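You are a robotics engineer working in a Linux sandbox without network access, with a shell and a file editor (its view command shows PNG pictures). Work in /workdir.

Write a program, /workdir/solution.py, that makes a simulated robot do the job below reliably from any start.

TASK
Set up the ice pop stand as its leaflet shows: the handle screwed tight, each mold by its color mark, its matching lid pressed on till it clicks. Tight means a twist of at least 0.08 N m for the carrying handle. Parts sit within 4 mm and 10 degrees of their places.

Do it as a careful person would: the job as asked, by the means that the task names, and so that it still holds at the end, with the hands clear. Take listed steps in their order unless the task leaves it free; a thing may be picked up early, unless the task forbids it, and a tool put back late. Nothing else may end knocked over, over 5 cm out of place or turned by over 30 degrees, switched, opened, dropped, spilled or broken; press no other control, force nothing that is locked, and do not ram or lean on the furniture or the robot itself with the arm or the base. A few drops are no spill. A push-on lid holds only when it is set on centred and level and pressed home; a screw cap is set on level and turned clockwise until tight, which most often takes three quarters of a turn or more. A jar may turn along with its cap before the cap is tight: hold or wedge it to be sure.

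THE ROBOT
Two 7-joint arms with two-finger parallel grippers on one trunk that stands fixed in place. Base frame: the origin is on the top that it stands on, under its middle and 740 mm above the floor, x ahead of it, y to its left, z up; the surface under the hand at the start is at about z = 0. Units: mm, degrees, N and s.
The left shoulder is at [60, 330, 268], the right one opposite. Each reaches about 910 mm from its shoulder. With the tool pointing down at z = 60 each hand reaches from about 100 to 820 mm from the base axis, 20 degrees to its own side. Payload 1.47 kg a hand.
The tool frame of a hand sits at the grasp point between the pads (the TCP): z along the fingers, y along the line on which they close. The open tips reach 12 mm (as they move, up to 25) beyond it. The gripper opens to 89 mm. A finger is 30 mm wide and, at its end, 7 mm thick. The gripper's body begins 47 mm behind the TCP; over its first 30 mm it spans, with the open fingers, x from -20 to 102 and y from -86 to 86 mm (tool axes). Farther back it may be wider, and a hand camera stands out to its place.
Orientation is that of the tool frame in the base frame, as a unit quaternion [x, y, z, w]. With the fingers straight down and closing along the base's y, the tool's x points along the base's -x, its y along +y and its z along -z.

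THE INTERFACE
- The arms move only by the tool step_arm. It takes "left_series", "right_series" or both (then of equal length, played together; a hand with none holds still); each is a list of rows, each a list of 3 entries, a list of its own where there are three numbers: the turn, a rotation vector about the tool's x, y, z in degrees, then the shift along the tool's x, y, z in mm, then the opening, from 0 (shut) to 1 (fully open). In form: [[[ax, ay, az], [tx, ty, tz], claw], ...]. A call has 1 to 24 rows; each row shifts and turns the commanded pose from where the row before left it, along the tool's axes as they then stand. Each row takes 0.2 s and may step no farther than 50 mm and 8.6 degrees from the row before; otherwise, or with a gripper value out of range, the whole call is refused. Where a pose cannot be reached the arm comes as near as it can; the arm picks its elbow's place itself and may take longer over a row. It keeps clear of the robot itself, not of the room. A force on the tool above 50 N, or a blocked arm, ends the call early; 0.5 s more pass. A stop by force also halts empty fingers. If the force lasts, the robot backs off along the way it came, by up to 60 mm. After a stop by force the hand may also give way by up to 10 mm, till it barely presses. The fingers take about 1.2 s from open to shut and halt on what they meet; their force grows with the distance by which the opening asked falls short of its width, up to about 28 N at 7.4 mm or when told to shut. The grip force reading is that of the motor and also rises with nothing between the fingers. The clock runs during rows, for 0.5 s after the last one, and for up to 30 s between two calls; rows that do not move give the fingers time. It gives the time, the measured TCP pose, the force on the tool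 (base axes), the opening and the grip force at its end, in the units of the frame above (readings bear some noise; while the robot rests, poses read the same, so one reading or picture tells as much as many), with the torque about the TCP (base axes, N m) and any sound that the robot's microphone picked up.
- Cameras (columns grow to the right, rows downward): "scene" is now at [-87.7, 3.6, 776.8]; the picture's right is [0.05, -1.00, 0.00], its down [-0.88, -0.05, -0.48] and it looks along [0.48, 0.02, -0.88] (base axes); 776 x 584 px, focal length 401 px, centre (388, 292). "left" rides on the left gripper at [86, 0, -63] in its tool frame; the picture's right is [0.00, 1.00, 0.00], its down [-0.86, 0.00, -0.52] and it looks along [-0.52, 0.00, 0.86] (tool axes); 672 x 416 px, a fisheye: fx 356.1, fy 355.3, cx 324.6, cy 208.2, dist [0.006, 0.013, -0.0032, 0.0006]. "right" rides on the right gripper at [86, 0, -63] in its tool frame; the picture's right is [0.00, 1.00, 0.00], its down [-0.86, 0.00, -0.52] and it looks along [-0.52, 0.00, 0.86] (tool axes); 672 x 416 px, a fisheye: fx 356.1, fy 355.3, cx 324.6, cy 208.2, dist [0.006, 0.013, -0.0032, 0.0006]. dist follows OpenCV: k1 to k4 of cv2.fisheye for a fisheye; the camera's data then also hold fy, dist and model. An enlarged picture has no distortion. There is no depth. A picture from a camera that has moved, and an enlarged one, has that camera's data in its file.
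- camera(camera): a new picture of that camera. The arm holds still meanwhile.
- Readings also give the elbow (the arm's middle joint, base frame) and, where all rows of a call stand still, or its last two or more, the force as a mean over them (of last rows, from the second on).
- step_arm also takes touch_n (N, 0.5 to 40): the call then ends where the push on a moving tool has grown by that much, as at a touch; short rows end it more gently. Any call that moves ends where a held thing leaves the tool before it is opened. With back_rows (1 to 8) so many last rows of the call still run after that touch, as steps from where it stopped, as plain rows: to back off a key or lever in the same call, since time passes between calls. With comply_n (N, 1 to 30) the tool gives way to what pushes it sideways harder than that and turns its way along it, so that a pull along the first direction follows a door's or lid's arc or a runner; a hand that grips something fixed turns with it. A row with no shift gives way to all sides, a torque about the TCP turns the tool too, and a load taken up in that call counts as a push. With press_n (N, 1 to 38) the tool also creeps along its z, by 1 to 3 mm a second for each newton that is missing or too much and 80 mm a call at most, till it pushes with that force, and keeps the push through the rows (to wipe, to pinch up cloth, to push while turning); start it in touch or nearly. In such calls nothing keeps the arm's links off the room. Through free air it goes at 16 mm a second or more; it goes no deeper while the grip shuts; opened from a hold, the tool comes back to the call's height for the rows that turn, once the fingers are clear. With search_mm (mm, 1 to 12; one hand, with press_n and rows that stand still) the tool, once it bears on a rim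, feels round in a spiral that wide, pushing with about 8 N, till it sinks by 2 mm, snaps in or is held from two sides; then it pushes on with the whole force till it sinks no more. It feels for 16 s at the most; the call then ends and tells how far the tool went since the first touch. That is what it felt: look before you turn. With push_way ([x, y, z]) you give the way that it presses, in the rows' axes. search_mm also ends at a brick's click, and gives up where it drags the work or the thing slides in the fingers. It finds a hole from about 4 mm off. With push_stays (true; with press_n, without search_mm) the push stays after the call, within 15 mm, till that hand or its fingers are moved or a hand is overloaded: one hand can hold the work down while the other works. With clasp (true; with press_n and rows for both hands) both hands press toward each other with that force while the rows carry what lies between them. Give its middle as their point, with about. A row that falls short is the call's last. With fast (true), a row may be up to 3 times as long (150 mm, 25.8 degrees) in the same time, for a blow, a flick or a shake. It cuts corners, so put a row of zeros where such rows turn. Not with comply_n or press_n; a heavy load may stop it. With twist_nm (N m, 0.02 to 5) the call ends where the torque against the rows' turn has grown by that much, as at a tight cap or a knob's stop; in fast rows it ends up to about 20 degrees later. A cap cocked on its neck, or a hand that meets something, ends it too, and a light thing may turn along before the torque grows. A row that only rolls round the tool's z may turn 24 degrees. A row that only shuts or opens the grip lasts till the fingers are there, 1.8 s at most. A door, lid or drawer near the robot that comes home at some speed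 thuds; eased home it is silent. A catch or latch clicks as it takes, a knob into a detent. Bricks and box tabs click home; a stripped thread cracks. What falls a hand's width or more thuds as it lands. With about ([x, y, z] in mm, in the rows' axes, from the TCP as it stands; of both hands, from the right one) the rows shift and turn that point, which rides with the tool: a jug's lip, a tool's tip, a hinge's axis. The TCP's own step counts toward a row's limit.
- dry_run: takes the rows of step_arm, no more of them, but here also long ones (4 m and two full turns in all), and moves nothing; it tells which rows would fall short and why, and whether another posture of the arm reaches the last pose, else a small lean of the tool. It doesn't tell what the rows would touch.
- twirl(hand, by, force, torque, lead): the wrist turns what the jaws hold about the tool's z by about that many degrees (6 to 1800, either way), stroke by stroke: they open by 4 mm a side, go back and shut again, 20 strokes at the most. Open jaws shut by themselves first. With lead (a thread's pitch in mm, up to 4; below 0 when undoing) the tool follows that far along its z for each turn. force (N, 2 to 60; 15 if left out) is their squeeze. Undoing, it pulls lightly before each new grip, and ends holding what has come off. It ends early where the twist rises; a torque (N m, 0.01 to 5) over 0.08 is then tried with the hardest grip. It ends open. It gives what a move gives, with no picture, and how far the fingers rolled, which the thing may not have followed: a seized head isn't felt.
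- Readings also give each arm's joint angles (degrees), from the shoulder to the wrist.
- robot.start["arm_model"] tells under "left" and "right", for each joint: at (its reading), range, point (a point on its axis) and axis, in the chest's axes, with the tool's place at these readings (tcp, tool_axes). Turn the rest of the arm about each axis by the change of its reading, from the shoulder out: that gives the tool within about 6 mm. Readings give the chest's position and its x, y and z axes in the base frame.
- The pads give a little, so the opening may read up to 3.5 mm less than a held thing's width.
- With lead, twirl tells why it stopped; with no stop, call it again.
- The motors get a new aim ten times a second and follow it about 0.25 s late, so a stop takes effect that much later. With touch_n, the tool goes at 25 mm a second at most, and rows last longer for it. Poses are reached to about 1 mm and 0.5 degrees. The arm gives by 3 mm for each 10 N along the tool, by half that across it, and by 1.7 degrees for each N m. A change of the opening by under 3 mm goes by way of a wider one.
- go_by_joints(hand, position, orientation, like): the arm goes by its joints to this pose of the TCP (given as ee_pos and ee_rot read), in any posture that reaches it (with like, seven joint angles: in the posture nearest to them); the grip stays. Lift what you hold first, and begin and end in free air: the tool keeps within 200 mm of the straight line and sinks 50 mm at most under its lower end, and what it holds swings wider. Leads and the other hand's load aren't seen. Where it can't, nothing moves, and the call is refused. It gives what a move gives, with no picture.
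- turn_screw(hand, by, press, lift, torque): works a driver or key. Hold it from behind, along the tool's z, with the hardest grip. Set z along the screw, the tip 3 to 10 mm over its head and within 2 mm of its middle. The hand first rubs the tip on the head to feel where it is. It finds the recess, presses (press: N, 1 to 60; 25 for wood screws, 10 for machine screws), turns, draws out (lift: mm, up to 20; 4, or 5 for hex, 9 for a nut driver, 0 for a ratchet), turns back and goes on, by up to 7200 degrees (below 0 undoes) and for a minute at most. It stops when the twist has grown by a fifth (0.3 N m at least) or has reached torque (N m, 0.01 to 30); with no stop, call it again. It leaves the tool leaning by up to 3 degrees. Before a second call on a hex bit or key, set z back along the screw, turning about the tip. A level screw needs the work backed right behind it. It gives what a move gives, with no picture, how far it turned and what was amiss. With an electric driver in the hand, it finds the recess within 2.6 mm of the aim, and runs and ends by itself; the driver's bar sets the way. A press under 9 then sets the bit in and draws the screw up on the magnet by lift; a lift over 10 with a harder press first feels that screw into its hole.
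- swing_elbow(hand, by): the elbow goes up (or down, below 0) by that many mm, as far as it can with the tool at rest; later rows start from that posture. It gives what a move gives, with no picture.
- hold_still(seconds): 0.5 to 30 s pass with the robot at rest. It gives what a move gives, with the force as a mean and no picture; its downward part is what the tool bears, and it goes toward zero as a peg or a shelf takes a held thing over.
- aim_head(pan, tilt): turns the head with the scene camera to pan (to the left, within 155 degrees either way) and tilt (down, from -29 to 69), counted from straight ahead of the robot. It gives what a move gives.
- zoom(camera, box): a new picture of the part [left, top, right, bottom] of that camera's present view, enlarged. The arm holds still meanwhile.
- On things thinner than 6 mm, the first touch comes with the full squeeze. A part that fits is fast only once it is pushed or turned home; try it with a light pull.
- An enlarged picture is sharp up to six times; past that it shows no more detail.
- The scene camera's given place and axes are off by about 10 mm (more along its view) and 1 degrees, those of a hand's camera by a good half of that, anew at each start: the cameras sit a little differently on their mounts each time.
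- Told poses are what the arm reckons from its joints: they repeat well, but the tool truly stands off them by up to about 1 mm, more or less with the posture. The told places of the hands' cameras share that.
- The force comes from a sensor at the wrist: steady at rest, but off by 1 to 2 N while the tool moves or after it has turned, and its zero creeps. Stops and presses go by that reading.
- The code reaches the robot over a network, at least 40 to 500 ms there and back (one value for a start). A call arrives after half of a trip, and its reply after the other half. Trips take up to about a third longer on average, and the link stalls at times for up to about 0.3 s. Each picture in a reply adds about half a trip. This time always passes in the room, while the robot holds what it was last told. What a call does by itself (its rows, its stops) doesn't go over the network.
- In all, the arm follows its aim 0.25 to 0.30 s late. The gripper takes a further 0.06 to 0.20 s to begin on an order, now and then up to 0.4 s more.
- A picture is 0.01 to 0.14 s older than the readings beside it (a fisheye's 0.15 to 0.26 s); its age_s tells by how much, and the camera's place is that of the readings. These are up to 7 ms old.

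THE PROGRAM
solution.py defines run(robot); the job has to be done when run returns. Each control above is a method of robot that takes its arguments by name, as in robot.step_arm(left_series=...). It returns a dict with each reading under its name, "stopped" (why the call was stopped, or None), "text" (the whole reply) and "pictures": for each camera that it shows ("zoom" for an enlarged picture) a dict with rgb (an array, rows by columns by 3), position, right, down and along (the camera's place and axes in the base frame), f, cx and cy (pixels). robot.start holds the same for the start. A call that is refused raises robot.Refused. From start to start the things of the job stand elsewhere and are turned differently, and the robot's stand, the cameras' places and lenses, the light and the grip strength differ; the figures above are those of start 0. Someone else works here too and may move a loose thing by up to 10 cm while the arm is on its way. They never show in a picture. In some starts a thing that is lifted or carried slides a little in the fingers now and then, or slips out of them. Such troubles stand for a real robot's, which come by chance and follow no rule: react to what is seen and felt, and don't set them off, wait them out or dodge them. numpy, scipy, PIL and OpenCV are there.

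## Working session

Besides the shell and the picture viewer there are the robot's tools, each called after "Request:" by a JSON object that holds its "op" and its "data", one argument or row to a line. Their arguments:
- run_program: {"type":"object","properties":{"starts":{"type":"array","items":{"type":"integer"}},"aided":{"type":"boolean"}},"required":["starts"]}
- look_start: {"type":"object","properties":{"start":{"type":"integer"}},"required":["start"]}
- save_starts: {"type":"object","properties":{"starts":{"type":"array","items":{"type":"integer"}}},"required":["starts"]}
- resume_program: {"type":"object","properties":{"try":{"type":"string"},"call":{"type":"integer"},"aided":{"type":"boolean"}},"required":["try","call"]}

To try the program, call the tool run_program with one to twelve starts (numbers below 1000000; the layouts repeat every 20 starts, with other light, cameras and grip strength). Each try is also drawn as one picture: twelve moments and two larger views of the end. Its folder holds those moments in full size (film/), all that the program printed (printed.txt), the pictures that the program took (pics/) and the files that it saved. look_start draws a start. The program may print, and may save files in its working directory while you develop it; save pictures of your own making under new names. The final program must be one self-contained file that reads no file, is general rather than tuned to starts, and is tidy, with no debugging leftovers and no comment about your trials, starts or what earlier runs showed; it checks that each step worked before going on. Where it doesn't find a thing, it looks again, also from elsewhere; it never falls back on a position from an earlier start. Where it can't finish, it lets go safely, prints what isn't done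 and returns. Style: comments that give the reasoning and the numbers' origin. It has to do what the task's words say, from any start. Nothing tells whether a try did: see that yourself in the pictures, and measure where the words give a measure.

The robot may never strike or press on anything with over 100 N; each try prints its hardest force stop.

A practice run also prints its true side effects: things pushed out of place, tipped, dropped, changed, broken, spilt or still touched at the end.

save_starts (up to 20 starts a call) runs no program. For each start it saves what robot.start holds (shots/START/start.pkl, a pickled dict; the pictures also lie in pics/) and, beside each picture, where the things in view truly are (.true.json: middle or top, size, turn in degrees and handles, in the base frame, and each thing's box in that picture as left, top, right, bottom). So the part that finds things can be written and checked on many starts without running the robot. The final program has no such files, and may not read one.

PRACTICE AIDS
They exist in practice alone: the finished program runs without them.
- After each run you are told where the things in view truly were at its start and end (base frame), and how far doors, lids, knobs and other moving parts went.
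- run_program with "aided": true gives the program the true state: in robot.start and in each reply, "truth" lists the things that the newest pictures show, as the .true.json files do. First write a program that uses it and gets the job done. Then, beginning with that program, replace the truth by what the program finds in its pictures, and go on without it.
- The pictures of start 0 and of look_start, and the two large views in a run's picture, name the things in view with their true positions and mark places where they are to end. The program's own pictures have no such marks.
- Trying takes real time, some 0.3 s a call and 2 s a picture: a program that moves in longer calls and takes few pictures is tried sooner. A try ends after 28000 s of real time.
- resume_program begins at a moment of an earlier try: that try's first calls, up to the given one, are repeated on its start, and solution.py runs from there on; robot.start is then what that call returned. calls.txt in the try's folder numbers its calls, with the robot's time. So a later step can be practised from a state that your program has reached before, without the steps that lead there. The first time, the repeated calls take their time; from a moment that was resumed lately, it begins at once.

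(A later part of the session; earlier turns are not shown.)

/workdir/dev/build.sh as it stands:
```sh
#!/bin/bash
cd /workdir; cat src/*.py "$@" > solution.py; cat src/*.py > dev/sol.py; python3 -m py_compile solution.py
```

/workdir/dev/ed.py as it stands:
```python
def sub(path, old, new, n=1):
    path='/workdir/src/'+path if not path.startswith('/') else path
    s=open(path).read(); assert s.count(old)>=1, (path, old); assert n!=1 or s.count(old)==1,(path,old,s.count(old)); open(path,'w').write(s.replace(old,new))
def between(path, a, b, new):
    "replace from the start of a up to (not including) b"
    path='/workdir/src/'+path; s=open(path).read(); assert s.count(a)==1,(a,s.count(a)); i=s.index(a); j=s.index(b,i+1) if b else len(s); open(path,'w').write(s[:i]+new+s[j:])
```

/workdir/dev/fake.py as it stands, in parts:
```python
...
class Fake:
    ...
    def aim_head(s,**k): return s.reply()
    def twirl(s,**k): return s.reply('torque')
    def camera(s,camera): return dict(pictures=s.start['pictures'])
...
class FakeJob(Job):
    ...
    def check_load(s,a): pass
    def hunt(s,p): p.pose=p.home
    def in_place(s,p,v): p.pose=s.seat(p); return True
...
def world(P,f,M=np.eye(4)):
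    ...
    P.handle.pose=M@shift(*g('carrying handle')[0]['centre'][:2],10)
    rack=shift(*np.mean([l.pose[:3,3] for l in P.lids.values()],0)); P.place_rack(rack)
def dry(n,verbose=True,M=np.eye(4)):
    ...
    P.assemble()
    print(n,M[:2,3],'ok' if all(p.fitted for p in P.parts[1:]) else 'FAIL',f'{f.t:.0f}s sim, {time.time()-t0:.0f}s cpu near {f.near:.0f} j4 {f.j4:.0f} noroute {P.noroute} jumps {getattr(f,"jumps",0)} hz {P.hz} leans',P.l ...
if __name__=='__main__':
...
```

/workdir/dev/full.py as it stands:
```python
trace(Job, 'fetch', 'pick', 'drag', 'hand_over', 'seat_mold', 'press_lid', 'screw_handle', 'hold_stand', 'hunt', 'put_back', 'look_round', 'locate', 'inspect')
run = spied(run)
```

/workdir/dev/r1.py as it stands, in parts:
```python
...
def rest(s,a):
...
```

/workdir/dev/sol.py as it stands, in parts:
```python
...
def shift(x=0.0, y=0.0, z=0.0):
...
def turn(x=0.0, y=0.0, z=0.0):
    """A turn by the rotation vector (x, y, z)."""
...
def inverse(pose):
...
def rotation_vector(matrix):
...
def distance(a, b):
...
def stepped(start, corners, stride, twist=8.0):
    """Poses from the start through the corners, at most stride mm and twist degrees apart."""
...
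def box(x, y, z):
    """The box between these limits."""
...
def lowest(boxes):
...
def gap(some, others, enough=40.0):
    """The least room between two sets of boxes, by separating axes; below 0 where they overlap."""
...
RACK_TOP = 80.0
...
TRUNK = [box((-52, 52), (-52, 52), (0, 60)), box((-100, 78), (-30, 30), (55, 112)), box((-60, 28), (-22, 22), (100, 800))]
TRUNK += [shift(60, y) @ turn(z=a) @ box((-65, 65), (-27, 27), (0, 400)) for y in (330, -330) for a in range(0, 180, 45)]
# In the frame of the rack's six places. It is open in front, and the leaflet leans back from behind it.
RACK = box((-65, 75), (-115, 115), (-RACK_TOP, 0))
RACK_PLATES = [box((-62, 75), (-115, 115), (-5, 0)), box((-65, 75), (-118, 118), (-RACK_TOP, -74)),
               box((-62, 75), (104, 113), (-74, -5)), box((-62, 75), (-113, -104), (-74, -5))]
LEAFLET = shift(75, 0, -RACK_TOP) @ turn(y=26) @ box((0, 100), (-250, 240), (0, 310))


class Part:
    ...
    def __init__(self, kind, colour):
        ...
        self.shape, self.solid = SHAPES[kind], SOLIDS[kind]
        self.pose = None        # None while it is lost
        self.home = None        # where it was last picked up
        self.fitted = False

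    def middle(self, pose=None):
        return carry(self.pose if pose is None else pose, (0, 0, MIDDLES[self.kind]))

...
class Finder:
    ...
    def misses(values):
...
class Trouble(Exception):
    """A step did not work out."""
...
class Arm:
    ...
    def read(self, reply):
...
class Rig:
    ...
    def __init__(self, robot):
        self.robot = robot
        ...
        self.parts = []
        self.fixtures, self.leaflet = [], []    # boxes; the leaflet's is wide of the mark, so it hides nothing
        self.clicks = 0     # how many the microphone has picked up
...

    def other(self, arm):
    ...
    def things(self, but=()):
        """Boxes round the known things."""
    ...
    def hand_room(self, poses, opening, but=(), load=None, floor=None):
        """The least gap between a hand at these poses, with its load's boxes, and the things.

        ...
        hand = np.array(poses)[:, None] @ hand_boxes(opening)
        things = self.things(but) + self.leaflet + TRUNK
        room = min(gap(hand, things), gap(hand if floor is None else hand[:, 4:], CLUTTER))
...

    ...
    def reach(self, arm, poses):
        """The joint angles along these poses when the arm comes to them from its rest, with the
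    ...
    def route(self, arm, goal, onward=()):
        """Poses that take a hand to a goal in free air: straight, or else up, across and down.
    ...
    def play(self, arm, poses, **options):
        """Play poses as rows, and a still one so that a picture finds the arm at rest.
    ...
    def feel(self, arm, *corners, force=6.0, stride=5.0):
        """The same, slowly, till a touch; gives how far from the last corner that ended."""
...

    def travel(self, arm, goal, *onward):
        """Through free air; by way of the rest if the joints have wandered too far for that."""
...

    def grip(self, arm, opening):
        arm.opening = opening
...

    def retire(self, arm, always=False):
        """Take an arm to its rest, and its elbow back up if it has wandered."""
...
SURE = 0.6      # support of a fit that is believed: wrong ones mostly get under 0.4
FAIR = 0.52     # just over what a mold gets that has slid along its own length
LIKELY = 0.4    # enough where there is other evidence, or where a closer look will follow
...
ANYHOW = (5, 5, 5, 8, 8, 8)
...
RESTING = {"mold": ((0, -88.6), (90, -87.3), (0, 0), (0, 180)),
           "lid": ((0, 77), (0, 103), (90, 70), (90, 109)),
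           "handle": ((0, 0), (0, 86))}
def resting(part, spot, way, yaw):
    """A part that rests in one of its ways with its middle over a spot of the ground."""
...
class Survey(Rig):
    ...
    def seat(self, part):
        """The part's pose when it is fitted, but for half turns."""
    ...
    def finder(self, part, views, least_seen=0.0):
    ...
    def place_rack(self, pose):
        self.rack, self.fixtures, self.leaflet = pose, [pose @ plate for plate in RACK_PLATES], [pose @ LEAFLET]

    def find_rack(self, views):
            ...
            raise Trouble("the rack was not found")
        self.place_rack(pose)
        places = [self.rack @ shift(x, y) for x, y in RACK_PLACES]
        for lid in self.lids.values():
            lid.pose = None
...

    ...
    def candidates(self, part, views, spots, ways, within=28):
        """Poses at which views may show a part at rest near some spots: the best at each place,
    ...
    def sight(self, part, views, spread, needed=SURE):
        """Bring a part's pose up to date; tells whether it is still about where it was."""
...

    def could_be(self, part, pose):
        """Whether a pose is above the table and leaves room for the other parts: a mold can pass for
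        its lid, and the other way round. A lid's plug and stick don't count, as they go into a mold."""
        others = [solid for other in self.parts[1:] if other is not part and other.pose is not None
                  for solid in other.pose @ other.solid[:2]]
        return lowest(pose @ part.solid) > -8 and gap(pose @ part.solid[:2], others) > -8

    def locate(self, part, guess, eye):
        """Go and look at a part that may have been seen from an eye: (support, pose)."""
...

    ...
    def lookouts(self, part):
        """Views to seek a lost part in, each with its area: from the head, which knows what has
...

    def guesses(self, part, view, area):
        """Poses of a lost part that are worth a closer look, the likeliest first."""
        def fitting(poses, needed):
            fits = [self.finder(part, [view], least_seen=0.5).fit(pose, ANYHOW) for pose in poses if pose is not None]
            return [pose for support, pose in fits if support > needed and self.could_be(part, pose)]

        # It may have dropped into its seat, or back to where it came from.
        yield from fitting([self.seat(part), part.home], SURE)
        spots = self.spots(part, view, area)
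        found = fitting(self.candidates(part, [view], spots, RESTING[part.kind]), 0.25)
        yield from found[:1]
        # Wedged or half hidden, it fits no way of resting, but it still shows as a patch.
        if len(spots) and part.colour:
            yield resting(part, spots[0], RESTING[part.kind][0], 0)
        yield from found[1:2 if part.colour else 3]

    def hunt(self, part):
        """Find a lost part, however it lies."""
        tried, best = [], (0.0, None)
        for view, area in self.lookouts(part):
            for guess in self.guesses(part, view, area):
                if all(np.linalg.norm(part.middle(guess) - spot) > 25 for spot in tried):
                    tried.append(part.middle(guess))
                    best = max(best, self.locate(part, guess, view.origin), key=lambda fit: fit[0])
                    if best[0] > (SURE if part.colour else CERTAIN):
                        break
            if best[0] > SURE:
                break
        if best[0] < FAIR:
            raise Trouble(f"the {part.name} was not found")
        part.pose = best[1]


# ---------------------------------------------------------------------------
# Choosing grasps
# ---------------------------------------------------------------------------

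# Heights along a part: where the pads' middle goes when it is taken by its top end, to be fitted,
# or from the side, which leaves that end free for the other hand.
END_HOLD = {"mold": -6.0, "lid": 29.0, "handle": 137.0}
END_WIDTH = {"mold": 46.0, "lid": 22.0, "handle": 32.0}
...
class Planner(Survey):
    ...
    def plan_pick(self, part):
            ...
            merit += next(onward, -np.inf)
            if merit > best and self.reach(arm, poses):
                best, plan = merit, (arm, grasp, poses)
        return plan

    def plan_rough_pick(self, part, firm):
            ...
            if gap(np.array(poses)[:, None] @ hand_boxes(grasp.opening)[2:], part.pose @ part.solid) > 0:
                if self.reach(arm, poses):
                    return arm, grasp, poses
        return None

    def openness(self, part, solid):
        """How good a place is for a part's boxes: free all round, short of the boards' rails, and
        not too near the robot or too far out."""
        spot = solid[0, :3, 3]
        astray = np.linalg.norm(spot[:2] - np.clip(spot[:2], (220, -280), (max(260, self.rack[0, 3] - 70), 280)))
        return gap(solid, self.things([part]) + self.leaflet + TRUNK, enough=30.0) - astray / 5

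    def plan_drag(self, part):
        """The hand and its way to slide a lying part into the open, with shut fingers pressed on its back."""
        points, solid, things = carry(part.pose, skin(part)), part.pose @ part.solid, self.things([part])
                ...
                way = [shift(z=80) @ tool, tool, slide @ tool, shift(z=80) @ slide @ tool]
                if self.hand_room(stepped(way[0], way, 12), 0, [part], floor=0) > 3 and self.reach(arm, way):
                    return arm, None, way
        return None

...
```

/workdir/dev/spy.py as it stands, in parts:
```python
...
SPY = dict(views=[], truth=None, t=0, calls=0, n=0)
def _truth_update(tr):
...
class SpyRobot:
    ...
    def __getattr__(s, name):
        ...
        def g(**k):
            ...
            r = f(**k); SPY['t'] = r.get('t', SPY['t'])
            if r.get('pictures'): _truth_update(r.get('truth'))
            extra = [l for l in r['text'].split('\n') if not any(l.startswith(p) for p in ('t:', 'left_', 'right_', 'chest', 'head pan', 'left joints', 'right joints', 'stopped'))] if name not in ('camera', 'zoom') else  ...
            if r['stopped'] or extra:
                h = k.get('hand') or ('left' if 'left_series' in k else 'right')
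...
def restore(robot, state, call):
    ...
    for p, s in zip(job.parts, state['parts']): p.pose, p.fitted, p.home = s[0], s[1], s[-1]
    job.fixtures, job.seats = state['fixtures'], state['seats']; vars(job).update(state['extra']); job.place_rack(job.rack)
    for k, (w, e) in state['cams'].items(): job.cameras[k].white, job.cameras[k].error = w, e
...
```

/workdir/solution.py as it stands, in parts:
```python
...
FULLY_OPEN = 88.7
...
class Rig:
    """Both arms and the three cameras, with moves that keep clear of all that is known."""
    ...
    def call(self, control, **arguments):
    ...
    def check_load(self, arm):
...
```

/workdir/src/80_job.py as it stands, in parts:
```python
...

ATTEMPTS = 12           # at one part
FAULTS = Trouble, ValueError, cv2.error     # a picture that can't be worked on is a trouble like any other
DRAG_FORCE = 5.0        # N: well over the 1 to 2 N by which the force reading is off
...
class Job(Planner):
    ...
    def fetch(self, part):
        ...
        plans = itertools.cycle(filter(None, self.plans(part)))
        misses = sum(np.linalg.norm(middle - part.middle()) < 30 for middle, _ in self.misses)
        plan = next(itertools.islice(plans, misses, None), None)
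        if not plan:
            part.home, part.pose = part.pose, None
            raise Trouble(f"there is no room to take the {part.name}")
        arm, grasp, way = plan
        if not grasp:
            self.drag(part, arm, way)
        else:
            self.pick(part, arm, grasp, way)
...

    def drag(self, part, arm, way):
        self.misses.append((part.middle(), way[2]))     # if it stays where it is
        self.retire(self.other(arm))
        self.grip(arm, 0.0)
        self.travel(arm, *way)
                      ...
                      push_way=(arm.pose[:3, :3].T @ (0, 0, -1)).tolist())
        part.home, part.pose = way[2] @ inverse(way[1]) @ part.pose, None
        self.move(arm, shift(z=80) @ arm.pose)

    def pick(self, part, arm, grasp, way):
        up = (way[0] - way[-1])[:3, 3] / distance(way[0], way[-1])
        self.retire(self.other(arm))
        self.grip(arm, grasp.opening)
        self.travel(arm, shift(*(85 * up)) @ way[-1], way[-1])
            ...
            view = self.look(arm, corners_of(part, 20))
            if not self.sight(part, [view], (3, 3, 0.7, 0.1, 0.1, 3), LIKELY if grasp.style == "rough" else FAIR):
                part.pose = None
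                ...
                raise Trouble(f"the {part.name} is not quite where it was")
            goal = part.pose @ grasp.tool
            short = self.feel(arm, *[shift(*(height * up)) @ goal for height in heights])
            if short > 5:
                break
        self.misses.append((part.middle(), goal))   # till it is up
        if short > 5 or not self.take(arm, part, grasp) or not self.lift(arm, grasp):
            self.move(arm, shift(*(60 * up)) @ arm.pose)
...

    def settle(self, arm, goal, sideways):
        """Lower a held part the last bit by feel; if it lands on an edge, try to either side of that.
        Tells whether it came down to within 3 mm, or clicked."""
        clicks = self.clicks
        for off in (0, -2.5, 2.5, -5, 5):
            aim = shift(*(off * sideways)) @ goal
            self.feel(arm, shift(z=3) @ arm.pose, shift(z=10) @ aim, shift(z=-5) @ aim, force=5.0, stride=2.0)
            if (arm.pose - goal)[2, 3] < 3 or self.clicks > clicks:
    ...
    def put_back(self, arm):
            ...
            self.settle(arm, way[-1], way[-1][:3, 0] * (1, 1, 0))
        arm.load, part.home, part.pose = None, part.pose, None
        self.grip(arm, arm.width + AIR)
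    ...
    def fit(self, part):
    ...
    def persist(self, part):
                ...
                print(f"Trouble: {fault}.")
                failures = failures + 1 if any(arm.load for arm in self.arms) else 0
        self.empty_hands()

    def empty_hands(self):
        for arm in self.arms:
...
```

```bash
cd /workdir/dev && cat > /tmp/e2.py <<'EOF'
from ed import *
S,R,V,P,J=['../src/'+n+'.py' for n in ('20_shapes','50_rig','60_survey','70_plan','80_job')]
# shapes
sub(S,'''# In the frame of the rack's six places. It is open in front, and the leaflet leans back from behind it.''',
'''# In the frame of the rack's six places. It is open in front; behind it the leaflet leans back to the wall.''')
sub(S,'''LEAFLET = shift(75, 0, -RACK_TOP) @ turn(y=26) @ box((0, 100), (-250, 240), (0, 310))
''','''LEAFLET = shift(75, 0, -RACK_TOP) @ turn(y=26) @ box((0, 100), (-250, 240), (0, 310))
WALL = box((255, 500), (-1500, 1500), (-100, 1200))
''')
sub(S,'''        self.pose = None        # None while it is lost
        self.home = None        # where it was last picked up
        self.fitted = False
''','''        self.pose = None        # None while it is lost
        self.hint = None        # about where it should be then
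        self.home = None        # where it was last picked up
        self.searches = 0       # that did not find it
        self.fitted = False
''')
# rig
sub(R,'''        self.fixtures, self.leaflet = [], []    # boxes; the leaflet's is wide of the mark, so it hides nothing''',
'''        self.fixtures = []  # boxes round the rack
        self.backdrop = []  # and round the leaflet and the wall; these are wide of the mark, so they hide nothing''')
for f in (R,V,P):
    t=open(f).read().replace('+ self.leaflet','+ self.backdrop'); open(f,'w').write(t)
between(R,'    def travel(self, arm, goal, *onward):','    def grip(self','''    def free_way(self, arm, goal, onward):
        """A route; if the joints have wandered too far for one, the arm first goes to its rest."""
        try:
            return self.route(arm, goal, onward)
        except Trouble:
            self.retire(arm, always=True)
            return self.route(arm, goal, onward)

    def travel(self, arm, goal, *onward):
        self.play(arm, self.free_way(arm, goal, onward))

    def rehearse(self, arm, way):
        """Whether the robot, which keeps wide of its own body, would let an arm go to a way and along it."""
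        self.retire(self.other(arm))
        try:
            poses = self.free_way(arm, way[0], way[1:]) + way[1:]
            poses = poses[::-1][::1 + len(poses) // 24][::-1]
            steps = [inverse(before) @ after for before, after in zip([arm.pose] + poses, poses)]
            rows = [[rotation_vector(step).tolist(), step[:3, 3].tolist(), 0.6] for step in steps]
            return f"{arm.side} hand would fall short" not in self.robot.dry_run(**{f"{arm.side}_series": rows})
        except (Trouble, self.robot.Refused):
            return False

''')
# survey
sub(V,'''        self.rack, self.fixtures, self.leaflet = pose, [pose @ plate for plate in RACK_PLATES], [pose @ LEAFLET]''',
'''        self.rack, self.fixtures = pose, [pose @ plate for plate in RACK_PLATES]''')
sub(V,'''        self.place_rack(pose)
        places =''','''        self.place_rack(pose)
        self.backdrop = [pose @ LEAFLET, pose @ WALL]
        places =''')
between(V,'    def could_be(self, part, pose):','    def locate(','''    def could_be(self, part, pose):
        """Whether a pose is above the table and leaves room for the other parts: a mold can pass for
        its lid, and the other way round. A lid's plug and stick don't count, as they go into a mold."""
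        others = [solid for other in self.parts[1:] if other is not part and other.pose is not None
                  for solid in other.pose @ other.solid[:2]]
        return lowest(pose @ part.solid) > -8 and gap(pose @ part.solid[:2], others + self.backdrop[1:]) > -8

''')
t=open(V).read(); i=t.index('    def guesses(self, part, view, area):')
open(V,'w').write(t[:i]+'''    def guesses(self, part, view, area):
        """Poses of a lost part that are worth a closer look, the likeliest first."""
        def fitting(poses, needed):
            fits = [self.finder(part, [view], least_seen=0.5).fit(pose, ANYHOW) for pose in poses if pose is not None]
            return [pose for support, pose in sorted(fits, key=lambda fit: -fit[0])
                    if support > needed and self.could_be(part, pose)]

        # It may have dropped into its seat, or back to where it came from.
        yield from fitting([self.seat(part), part.home], SURE)
        spots = self.spots(part, view, area)
        found = fitting(self.candidates(part, [view], spots, RESTING[part.kind]), 0.25)
        yield from found[:1]
        # Wedged or half hidden, it fits no way of resting, but it still shows as a patch.
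        if part.colour or view.fresh is not None:
            yield from (resting(part, spot, RESTING[part.kind][0], 0) for spot in spots[:1 if part.colour else 3])
        yield from found[1:2]

    def leads(self, part):
        """All guesses at a lost part, each with the eye that it was seen from."""
        if part.hint is not None:
            yield part.hint, part.middle(part.hint) + (0, 0, 500)
        for view, area in self.lookouts(part):
            yield from ((guess, view.origin) for guess in self.guesses(part, view, area))

    def hunt(self, part):
        """Find a lost part, however it lies. The edges of a board can give the handle a support of 0.6."""
        tried, best = [], (0.0, None)
        enough, needed = (SURE, FAIR) if part.colour else (0.7, 0.7)
        for guess, eye in self.leads(part):
            if all(np.linalg.norm(part.middle(guess) - spot) > 25 for spot in tried):
                tried.append(part.middle(guess))
                best = max(best, self.locate(part, guess, eye), key=lambda fit: fit[0])
                if best[0] > enough:
                    break
        if best[0] <= needed:
            part.searches += 1
            raise Trouble(f"the {part.name} was not found")
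        part.pose, part.hint = best[1], None

''')
# plan
sub(P,'''            if merit > best and self.reach(arm, poses):
''','''            if merit > best and self.reach(arm, poses) and self.rehearse(arm, poses):
''')
sub(P,'''                if self.reach(arm, poses):
                    return arm, grasp, poses''','''                if self.reach(arm, poses) and self.rehearse(arm, poses):
                    return arm, grasp, poses''')
sub(P,'''                if self.hand_room(stepped(way[0], way, 12), 0, [part], floor=0) > 3 and self.reach(arm, way):
''','''                if (self.hand_room(stepped(way[0], way, 12), 0, [part], floor=0) > 3
                        and self.reach(arm, way) and self.rehearse(arm, way)):
''')
between(P,'    def openness(self, part, solid):','    def plan_drag(','''    def openness(self, part, solid):
        """How good a place is for a part's boxes: free all round, on the boards short of their rails,
        and with room for a hand between it and the robot."""
        spot, rack = solid[0, :2, 3], self.rack[:2, 3]
        astray = np.linalg.norm(spot - np.clip(spot, rack + (-170, -270), rack + (-70, 270)))
        cramped = max(0.0, 240 - cdist([spot], POSTS).min())
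        return gap(solid, self.things([part]) + self.backdrop, enough=30.0) - (astray + cramped) / 5

''')
sub(S,'''TRUNK += [shift(60, y) @ turn(z=a) @ box((-65, 65), (-27, 27), (0, 400)) for y in (330, -330) for a in range(0, 180, 45)]''',
'''POSTS = (0, 0), (60, 330), (60, -330)
TRUNK += [shift(*post) @ turn(z=a) @ box((-65, 65), (-27, 27), (0, 400)) for post in POSTS[1:] for a in (0, 45, 90, 135)]''')
# job
between(J,'''        misses = sum(np.linalg.norm(middle''','''        if not grasp:''','''        misses = sum(np.linalg.norm(middle - part.middle()) < 30 for middle, _ in self.misses)
        plan = next(itertools.islice(plans, misses, None), None)
        if not plan:
            part.hint, part.pose = part.pose, None
            raise Trouble(f"there is no room to take the {part.name}")
        arm, grasp, way = plan
        self.misses.append((part.middle(), way[-1]))    # till it is up, or somewhere else
        self.retire(self.other(arm))
''')
sub(J,'''        self.misses.append((part.middle(), way[2]))     # if it stays where it is
        self.retire(self.other(arm))
''','')
sub(J,'part.home, part.pose = way[2] @','part.hint, part.pose = way[2] @')
sub(J,'''distance(way[0], way[-1])
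        self.retire(self.other(arm))
''','''distance(way[0], way[-1])
''')
between(J,'''            if not self.sight(part, [view], (3, 3, 0.7''','''            goal = part.pose @ grasp.tool
            short''','''            seen = self.sight(part, [view], (3, 3, 0.7, 0.1, 0.1, 3), LIKELY if grasp.style == "rough" else FAIR)
            if not seen or distance(part.pose, part.home) > 6:
                part.hint, part.pose = part.pose if seen else None, None
                raise Trouble(f"the {part.name} is no longer where it was")
''')
sub(J,'''        self.misses.append((part.middle(), goal))   # till it is up
''','')
sub(J,'arm.load, part.home, part.pose = None, part.pose, None','arm.load, part.hint, part.pose = None, part.pose, None')
between(J,'    def settle(self, arm, goal, sideways):','            self.feel(arm, shift(z=3)','''    def settle(self, arm, goal, sideways):
        """Lower a held part the last bit by feel; if it lands on an edge, try all round that, most of
        all sideways. Tells whether it came down to within 3 mm, or clicked."""
        clicks = self.clicks
        for off, across in ((0, 0), (-2.5, 0), (2.5, 0), (0, -1.5), (0, 1.5), (-5, 0), (5, 0)):
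            aim = shift(*(off * sideways + across * np.cross((0, 0, 1), sideways))) @ goal
''')
sub(J,'''                failures = failures + 1 if any(arm.load for arm in self.arms) else 0
''','''                failures = failures + 1 if any(arm.load for arm in self.arms) else 0
                if part.searches == SEARCHES:
                    break
''')
sub(J,'''ATTEMPTS = 12           # at one part
''','''ATTEMPTS = 14           # at one part
SEARCHES = 2            # of the whole table, before a part is given up as lost
''')
EOF
PYTHONPATH=. python3 /tmp/e2.py && cd .. && bash dev/build.sh dev/spy.py dev/full.py && grep -n "leaflet" src/*.py && sed -n 12,65p src/80_job.py
```

```text
src/20_shapes.py:67:# In the frame of the rack's six places. It is open in front; behind it the leaflet leans back to the wall.
src/50_rig.py:16:        self.backdrop = []  # and round the leaflet and the wall; these are wide of the mark, so they hide nothing
src/80_job.py:346:        """The handle, the molds and the lids, in the leaflet's order."""

class Job(Planner):

    # -- Taking parts

    def fetch(self, part):
        """Take a part up; gives the arm that holds it. If it is boxed in, or each miss calls for
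        something new, it is first lifted or dragged out."""
        plans = itertools.cycle(filter(None, self.plans(part)))
        misses = sum(np.linalg.norm(middle - part.middle()) < 30 for middle, _ in self.misses)
        plan = next(itertools.islice(plans, misses, None), None)
        if not plan:
            part.hint, part.pose = part.pose, None
            raise Trouble(f"there is no room to take the {part.name}")
        arm, grasp, way = plan
        self.misses.append((part.middle(), way[-1]))    # till it is up, or somewhere else
        self.retire(self.other(arm))
        if not grasp:
            self.drag(part, arm, way)
        else:
            self.pick(part, arm, grasp, way)
            if grasp.style != "rough":
                return arm
            part.home = None
            self.put_back(arm)
        raise Trouble(f"the {part.name} had to be moved into the open first")

    def drag(self, part, arm, way):
        self.grip(arm, 0.0)
        self.travel(arm, *way)
        if 3 < self.feel(arm, shift(z=-10) @ way[1], force=3.0) < 20:
            self.play(arm, stepped(arm.pose, [level_with(way[2], arm.pose)], 4), press_n=DRAG_FORCE,
                      push_way=(arm.pose[:3, :3].T @ (0, 0, -1)).tolist())
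        part.hint, part.pose = way[2] @ inverse(way[1]) @ part.pose, None
        self.move(arm, shift(z=80) @ arm.pose)

    def pick(self, part, arm, grasp, way):
        up = (way[0] - way[-1])[:3, 3] / distance(way[0], way[-1])
        self.grip(arm, grasp.opening)
        self.travel(arm, shift(*(85 * up)) @ way[-1], way[-1])
        # Look from above and once more from just over it: someone may have moved it meanwhile.
        part.home = part.pose
        for heights in ((42,), (36, 0)):
            view = self.look(arm, corners_of(part, 20))
            seen = self.sight(part, [view], (3, 3, 0.7, 0.1, 0.1, 3), LIKELY if grasp.style == "rough" else FAIR)
            if not seen or distance(part.pose, part.home) > 6:
                part.hint, part.pose = part.pose if seen else None, None
                raise Trouble(f"the {part.name} is no longer where it was")
            goal = part.pose @ grasp.tool
            short = self.feel(arm, *[shift(*(height * up)) @ goal for height in heights])
            if short > 5:
                break
        if short > 5 or not self.take(arm, part, grasp) or not self.lift(arm, grasp):
            self.move(arm, shift(*(60 * up)) @ arm.pose)
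```

```bash
cd /workdir/dev && PYTHONPATH=. python3 - <<'EOF'
from ed import *
sub('spy.py',"""            if r.get('pictures'): _truth_update(r.get('truth'))
""","""            if name == 'dry_run':
                if len(r['text']) > 60 or not SPY.get('dry'): print(f"   [{SPY['calls']}] dry {r['text'][:170]}")
                SPY['dry'] = 1
                return r
            if r.get('pictures'): _truth_update(r.get('truth'))
""")
sub('spy.py',"job.place_rack(job.rack)","job.place_rack(job.rack); job.backdrop = [job.rack @ LEAFLET, job.rack @ WALL]")
sub('spy.py',"""            extra = [l for l in r['text'].split('\\n') if not any(l.startswith(p) for p in ('t:',""","""            extra = [l for l in r['text'].split('\\n') if not any(l.startswith(p) for p in ('stops so far', 't:',""")
sub('a1.py',"job.place_rack(job.rack)","job.place_rack(job.rack); job.backdrop = [job.rack @ LEAFLET, job.rack @ WALL]")
sub('fake.py',"P.place_rack(rack)","P.place_rack(rack); P.backdrop = [rack @ LEAFLET, rack @ WALL]")
sub('fake.py',"    def twirl(s,**k)","    def dry_run(s,**k): s.dry=getattr(s,'dry',0)+1; assert len(list(k.values())[0])<=24; return dict(text='')\n    def twirl(s,**k)")
sub('fake.py',"noroute {P.noroute}","dry {f.dry} noroute {P.noroute}")
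sub('fake.py',"def hunt(s,p): p.pose=p.home","def hunt(s,p): p.pose=p.hint")
EOF
cd .. && bash dev/build.sh dev/spy.py dev/full.py && cd dev && (python3 fake.py 0 7 14 > /tmp/fa.txt 2>&1 & python3 fake.py 15 2 19 > /tmp/fb.txt 2>&1; wait); cat /tmp/fa.txt /tmp/fb.txt | cut -c1-200
```

```text
Traceback (most recent call last):
  File "/workdir/dev/fake.py", line 74, in <module>
    n,*d=map(int,a.split(',')); dry(n,len(sys.argv)<3,shift(*d))
                                ~~~^^^^^^^^^^^^^^^^^^^^^^^^^^^^^
  File "/workdir/dev/fake.py", line 70, in dry
    P.assemble()
    ~~~~~~~~~~^^
  File "/workdir/dev/sol.py", line 2085, in assemble
    self.persist(part)
    ~~~~~~~~~~~~^^^^^^
  File "/workdir/dev/sol.py", line 2067, in persist
    self.fit(part)
    ~~~~~~~~^^^^^^
  File "/workdir/dev/sol.py", line 2035, in fit
    arm = self.fetch(part)
  File "/workdir/dev/sol.py", line 1758, in fetch
    plan = next(itertools.islice(plans, misses, None), None)
  File "/workdir/dev/sol.py", line 1646, in plans
    yield from [self.plan_pick(part)] * 2
                ~~~~~~~~~~~~~~^^^^^^
  File "/workdir/dev/sol.py", line 1596, in plan_pick
    if merit > best and self.reach(arm, poses) and self.rehearse(arm, poses):
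                                                   ~~~~~~~~~~~~~^^^^^^^^^^^^
  File "/workdir/dev/sol.py", line 940, in rehearse
    return f"{arm.side} hand would fall short" not in self.robot.dry_run(**{f"{arm.side}_series": rows})
                                                      ^^^^^^^^^^^^^^^^^^
AttributeError: 'Fake' object has no attribute 'dry_run'
Traceback (most recent call last):
  File "/workdir/dev/fake.py", line 74, in <module>
    n,*d=map(int,a.split(',')); dry(n,len(sys.argv)<3,shift(*d))
                                ~~~^^^^^^^^^^^^^^^^^^^^^^^^^^^^^
  File "/workdir/dev/fake.py", line 70, in dry
    P.assemble()
    ~~~~~~~~~~^^
  File "/workdir/dev/sol.py", line 2085, in assemble
    self.persist(part)
    ~~~~~~~~~~~~^^^^^^
  File "/workdir/dev/sol.py", line 2067, in persist
    self.fit(part)
    ~~~~~~~~^^^^^^
  File "/workdir/dev/sol.py", line 2035, in fit
    arm = self.fetch(part)
  File "/workdir/dev/sol.py", line 1758, in fetch
    plan = next(itertools.islice(plans, misses, None), None)
  File "/workdir/dev/sol.py", line 1646, in plans
    yield from [self.plan_pick(part)] * 2
                ~~~~~~~~~~~~~~^^^^^^
  File "/workdir/dev/sol.py", line 1596, in plan_pick
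    if merit > best and self.reach(arm, poses) and self.rehearse(arm, poses):
                                                   ~~~~~~~~~~~~~^^^^^^^^^^^^
  File "/workdir/dev/sol.py", line 940, in rehearse
    return f"{arm.side} hand would fall short" not in self.robot.dry_run(**{f"{arm.side}_series": rows})
                                                      ^^^^^^^^^^^^^^^^^^
AttributeError: 'Fake' object has no attribute 'dry_run'
Traceback (most recent call last):
  File "<stdin>", line 2, in <module>
  File "/workdir/dev/ed.py", line 3, in sub
    s=open(path).read(); assert s.count(old)>=1, (path, old); assert n!=1 or s.count(old)==1,(path,old,s.count(old)); open(path,'w').write(s.replace(old,new))
      ~~~~^^^^^^
FileNotFoundError: [Errno 2] No such file or directory: '/workdir/src/spy.py'
```

```bash
cd /workdir/dev && PYTHONPATH=. python3 - <<'EOF'
from ed import *
sub('../dev/spy.py',"""            if r.get('pictures'): _truth_update(r.get('truth'))
""","""            if name == 'dry_run':
                if 'short' in r['text'] or not SPY.get('dry'): print(f"   [{SPY['calls']} t{SPY['t']:.0f}] dry {r['text'][:170]}")
                SPY['dry'] = 1
                return r
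            if r.get('pictures'): _truth_update(r.get('truth'))
""")
sub('../dev/spy.py',"job.place_rack(job.rack)","job.place_rack(job.rack); job.backdrop = [job.rack @ LEAFLET, job.rack @ WALL]")
sub('../dev/spy.py',"for p in ('t:',","for p in ('stops so far', 't:',")
sub('../dev/a1.py',"job.place_rack(job.rack)","job.place_rack(job.rack); job.backdrop = [job.rack @ LEAFLET, job.rack @ WALL]")
sub('../dev/fake.py',"P.place_rack(rack)","P.place_rack(rack); P.backdrop = [rack @ LEAFLET, rack @ WALL]")
sub('../dev/fake.py',"    def twirl(s,**k)","    def dry_run(s,**k): s.dry=getattr(s,'dry',0)+1; assert len(list(k.values())[0])<=24; return dict(text='')\n    def twirl(s,**k)")
sub('../dev/fake.py',"noroute {P.noroute}","dry {f.dry} noroute {P.noroute}")
sub('../dev/fake.py',"def hunt(s,p): p.pose=p.home","def hunt(s,p): p.pose=p.hint")
EOF
cd .. && bash dev/build.sh dev/spy.py dev/full.py && cd dev && (python3 fake.py 0 7 14 > /tmp/fa.txt 2>&1 & python3 fake.py 15 2 19 > /tmp/fb.txt 2>&1; wait); cat /tmp/fa.txt /tmp/fb.txt | cut -c1-200 | tail -12
```

```text
0 [0. 0.] ok 573s sim, 14s cpu near 190 j4 169 dry 13 noroute 1 jumps 0 hz [20, 20, 20, 20, 15, 20] leans [15, 15, 15, 15, 15, 15]
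  no side view of green mold
7 [0. 0.] ok 565s sim, 17s cpu near 176 j4 173 dry 13 noroute 1 jumps 0 hz [20, 15, 20, 20, 15, 15] leans [15, 15, 15, 8, 15, 3]
14 [0. 0.] ok 565s sim, 15s cpu near 210 j4 168 dry 13 noroute 0 jumps 0 hz [15, 15, 15, 15, 15, 15] leans [15, 15, 15, 15, 15, 15]
  no side view of purple mold
15 [0. 0.] ok 559s sim, 15s cpu near 196 j4 169 dry 13 noroute 0 jumps 0 hz [20, 20, 20, 20, 20, 20] leans [15, 15, 15, 15, 15, 15]
2 [0. 0.] ok 543s sim, 17s cpu near 228 j4 170 dry 13 noroute 2 jumps 0 hz [25, 20, 20, 25, 20, 25] leans [15, 15, 15, 15, 15, 15]
19 [0. 0.] ok 552s sim, 16s cpu near 209 j4 168 dry 13 noroute 0 jumps 0 hz [20, 20, 20, 20, 20, 20] leans [15, 15, 15, 15, 15, 15]
```

```bash
cd /workdir && for r in runs/017_* runs/019_*; do echo $r $(stat -c %y $r/solution.py | cut -c12-19) $(stat -c %y $r/film.png | cut -c12-19) $(grep -h "^END" $r/printed.txt); done
cat > dev/drop.py <<'EOF'

# ---- dev: drop each chosen part once, somewhere on its way -------------------
DROP = dict(kinds=('handle', 'mold', 'lid'), done=set(), rng=None, chance=0.6, left={})
ATTEMPTS = 8
SEARCHES = 1
_play = Rig.play
def _dropping_play(self, arm, poses, **options):
    poses, part = list(poses), arm.load
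    if DROP['rng'] is None: DROP['rng'] = np.random.default_rng(int(abs(self.cameras['left'].white.sum()) * 1000))
    rng = DROP['rng']
    if part and not options and part.kind in DROP['kinds'] and part.name not in DROP['done'] and len(poses) >= 3:
        if part.name not in DROP['left']:
            DROP['left'][part.name] = int(rng.integers(6, dict(handle=13, mold=48, lid=18)[part.kind])) if rng.random() < DROP['chance'] or part.kind == 'handle' else 9999
        n = DROP['left'][part.name]
        if n <= len(poses):
            DROP['done'].add(part.name)
            a = max(0, min(n, len(poses) - 2) - 3)
            if a: _play(self, arm, poses[:a])
            moving = poses[a:a + 6]
            steps = [inverse(p) @ q for p, q in zip([arm.pose] + moving, moving)]
            clip = lambda v: (v * min(1, 8.5 / (np.linalg.norm(v) + 1e-9))).tolist()
            rows = [[clip(rotation_vector(s)), s[:3, 3].tolist(), 0.0 if i < min(2, len(steps) - 2) else min(1.0, (arm.width + 9) / FULLY_OPEN)] for i, s in enumerate(steps)]
            print(f"DROP {part.name} from {part.middle(moving[min(2, len(moving) - 1)] @ arm.hold)}")
            self.call('step_arm', **{f'{arm.side}_series': rows})
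            self.call('step_arm', **{f'{arm.side}_series': [[[0, 0, 0], [0, 0, 0], 0.0]]})
            self.check_load(arm)
            return _play(self, arm, poses[a + 5:] or poses[-1:])
        DROP['left'][part.name] -= len(poses)
    return _play(self, arm, poses, **options)
Rig.play = _dropping_play
EOF
bash dev/build.sh dev/spy.py dev/drop.py dev/full.py
```

```text
runs/017_start101 07:25:29 00:00:00 END calls 340 views 95 t 830 cpu 68 real 1335
runs/017_start102 07:26:03 00:00:00 END calls 336 views 88 t 827 cpu 65 real 1282
runs/017_start103 07:26:02 00:00:00 END calls 374 views 105 t 878 cpu 79 real 1368
runs/017_start104 07:25:58 00:00:00
runs/017_start105 07:25:24 00:00:00 END calls 377 views 101 t 912 cpu 72 real 1451
runs/017_start107 07:26:01 00:00:00 END calls 385 views 97 t 962 cpu 82 real 1485
runs/017_start108 07:25:29 00:00:00 END calls 559 views 200 t 1571 cpu 408 real 2283
runs/017_start109 07:25:28 00:00:00 END calls 431 views 118 t 1020 cpu 88 real 1590
runs/019_start104 08:37:23 00:00:00 END calls 368 views 98 t 975 cpu 97 real 1458 rss 302
runs/019_start107 08:37:23 00:00:00 END calls 245 views 62 t 637 cpu 83 real 961 rss 302
runs/019_start108 08:37:24 00:00:00 END calls 601 views 214 t 1765 cpu 385 real 3124 rss 354
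runs/019_start109 08:37:24 00:00:00 END calls 418 views 109 t 1128 cpu 121 real 1735 rss 301
```

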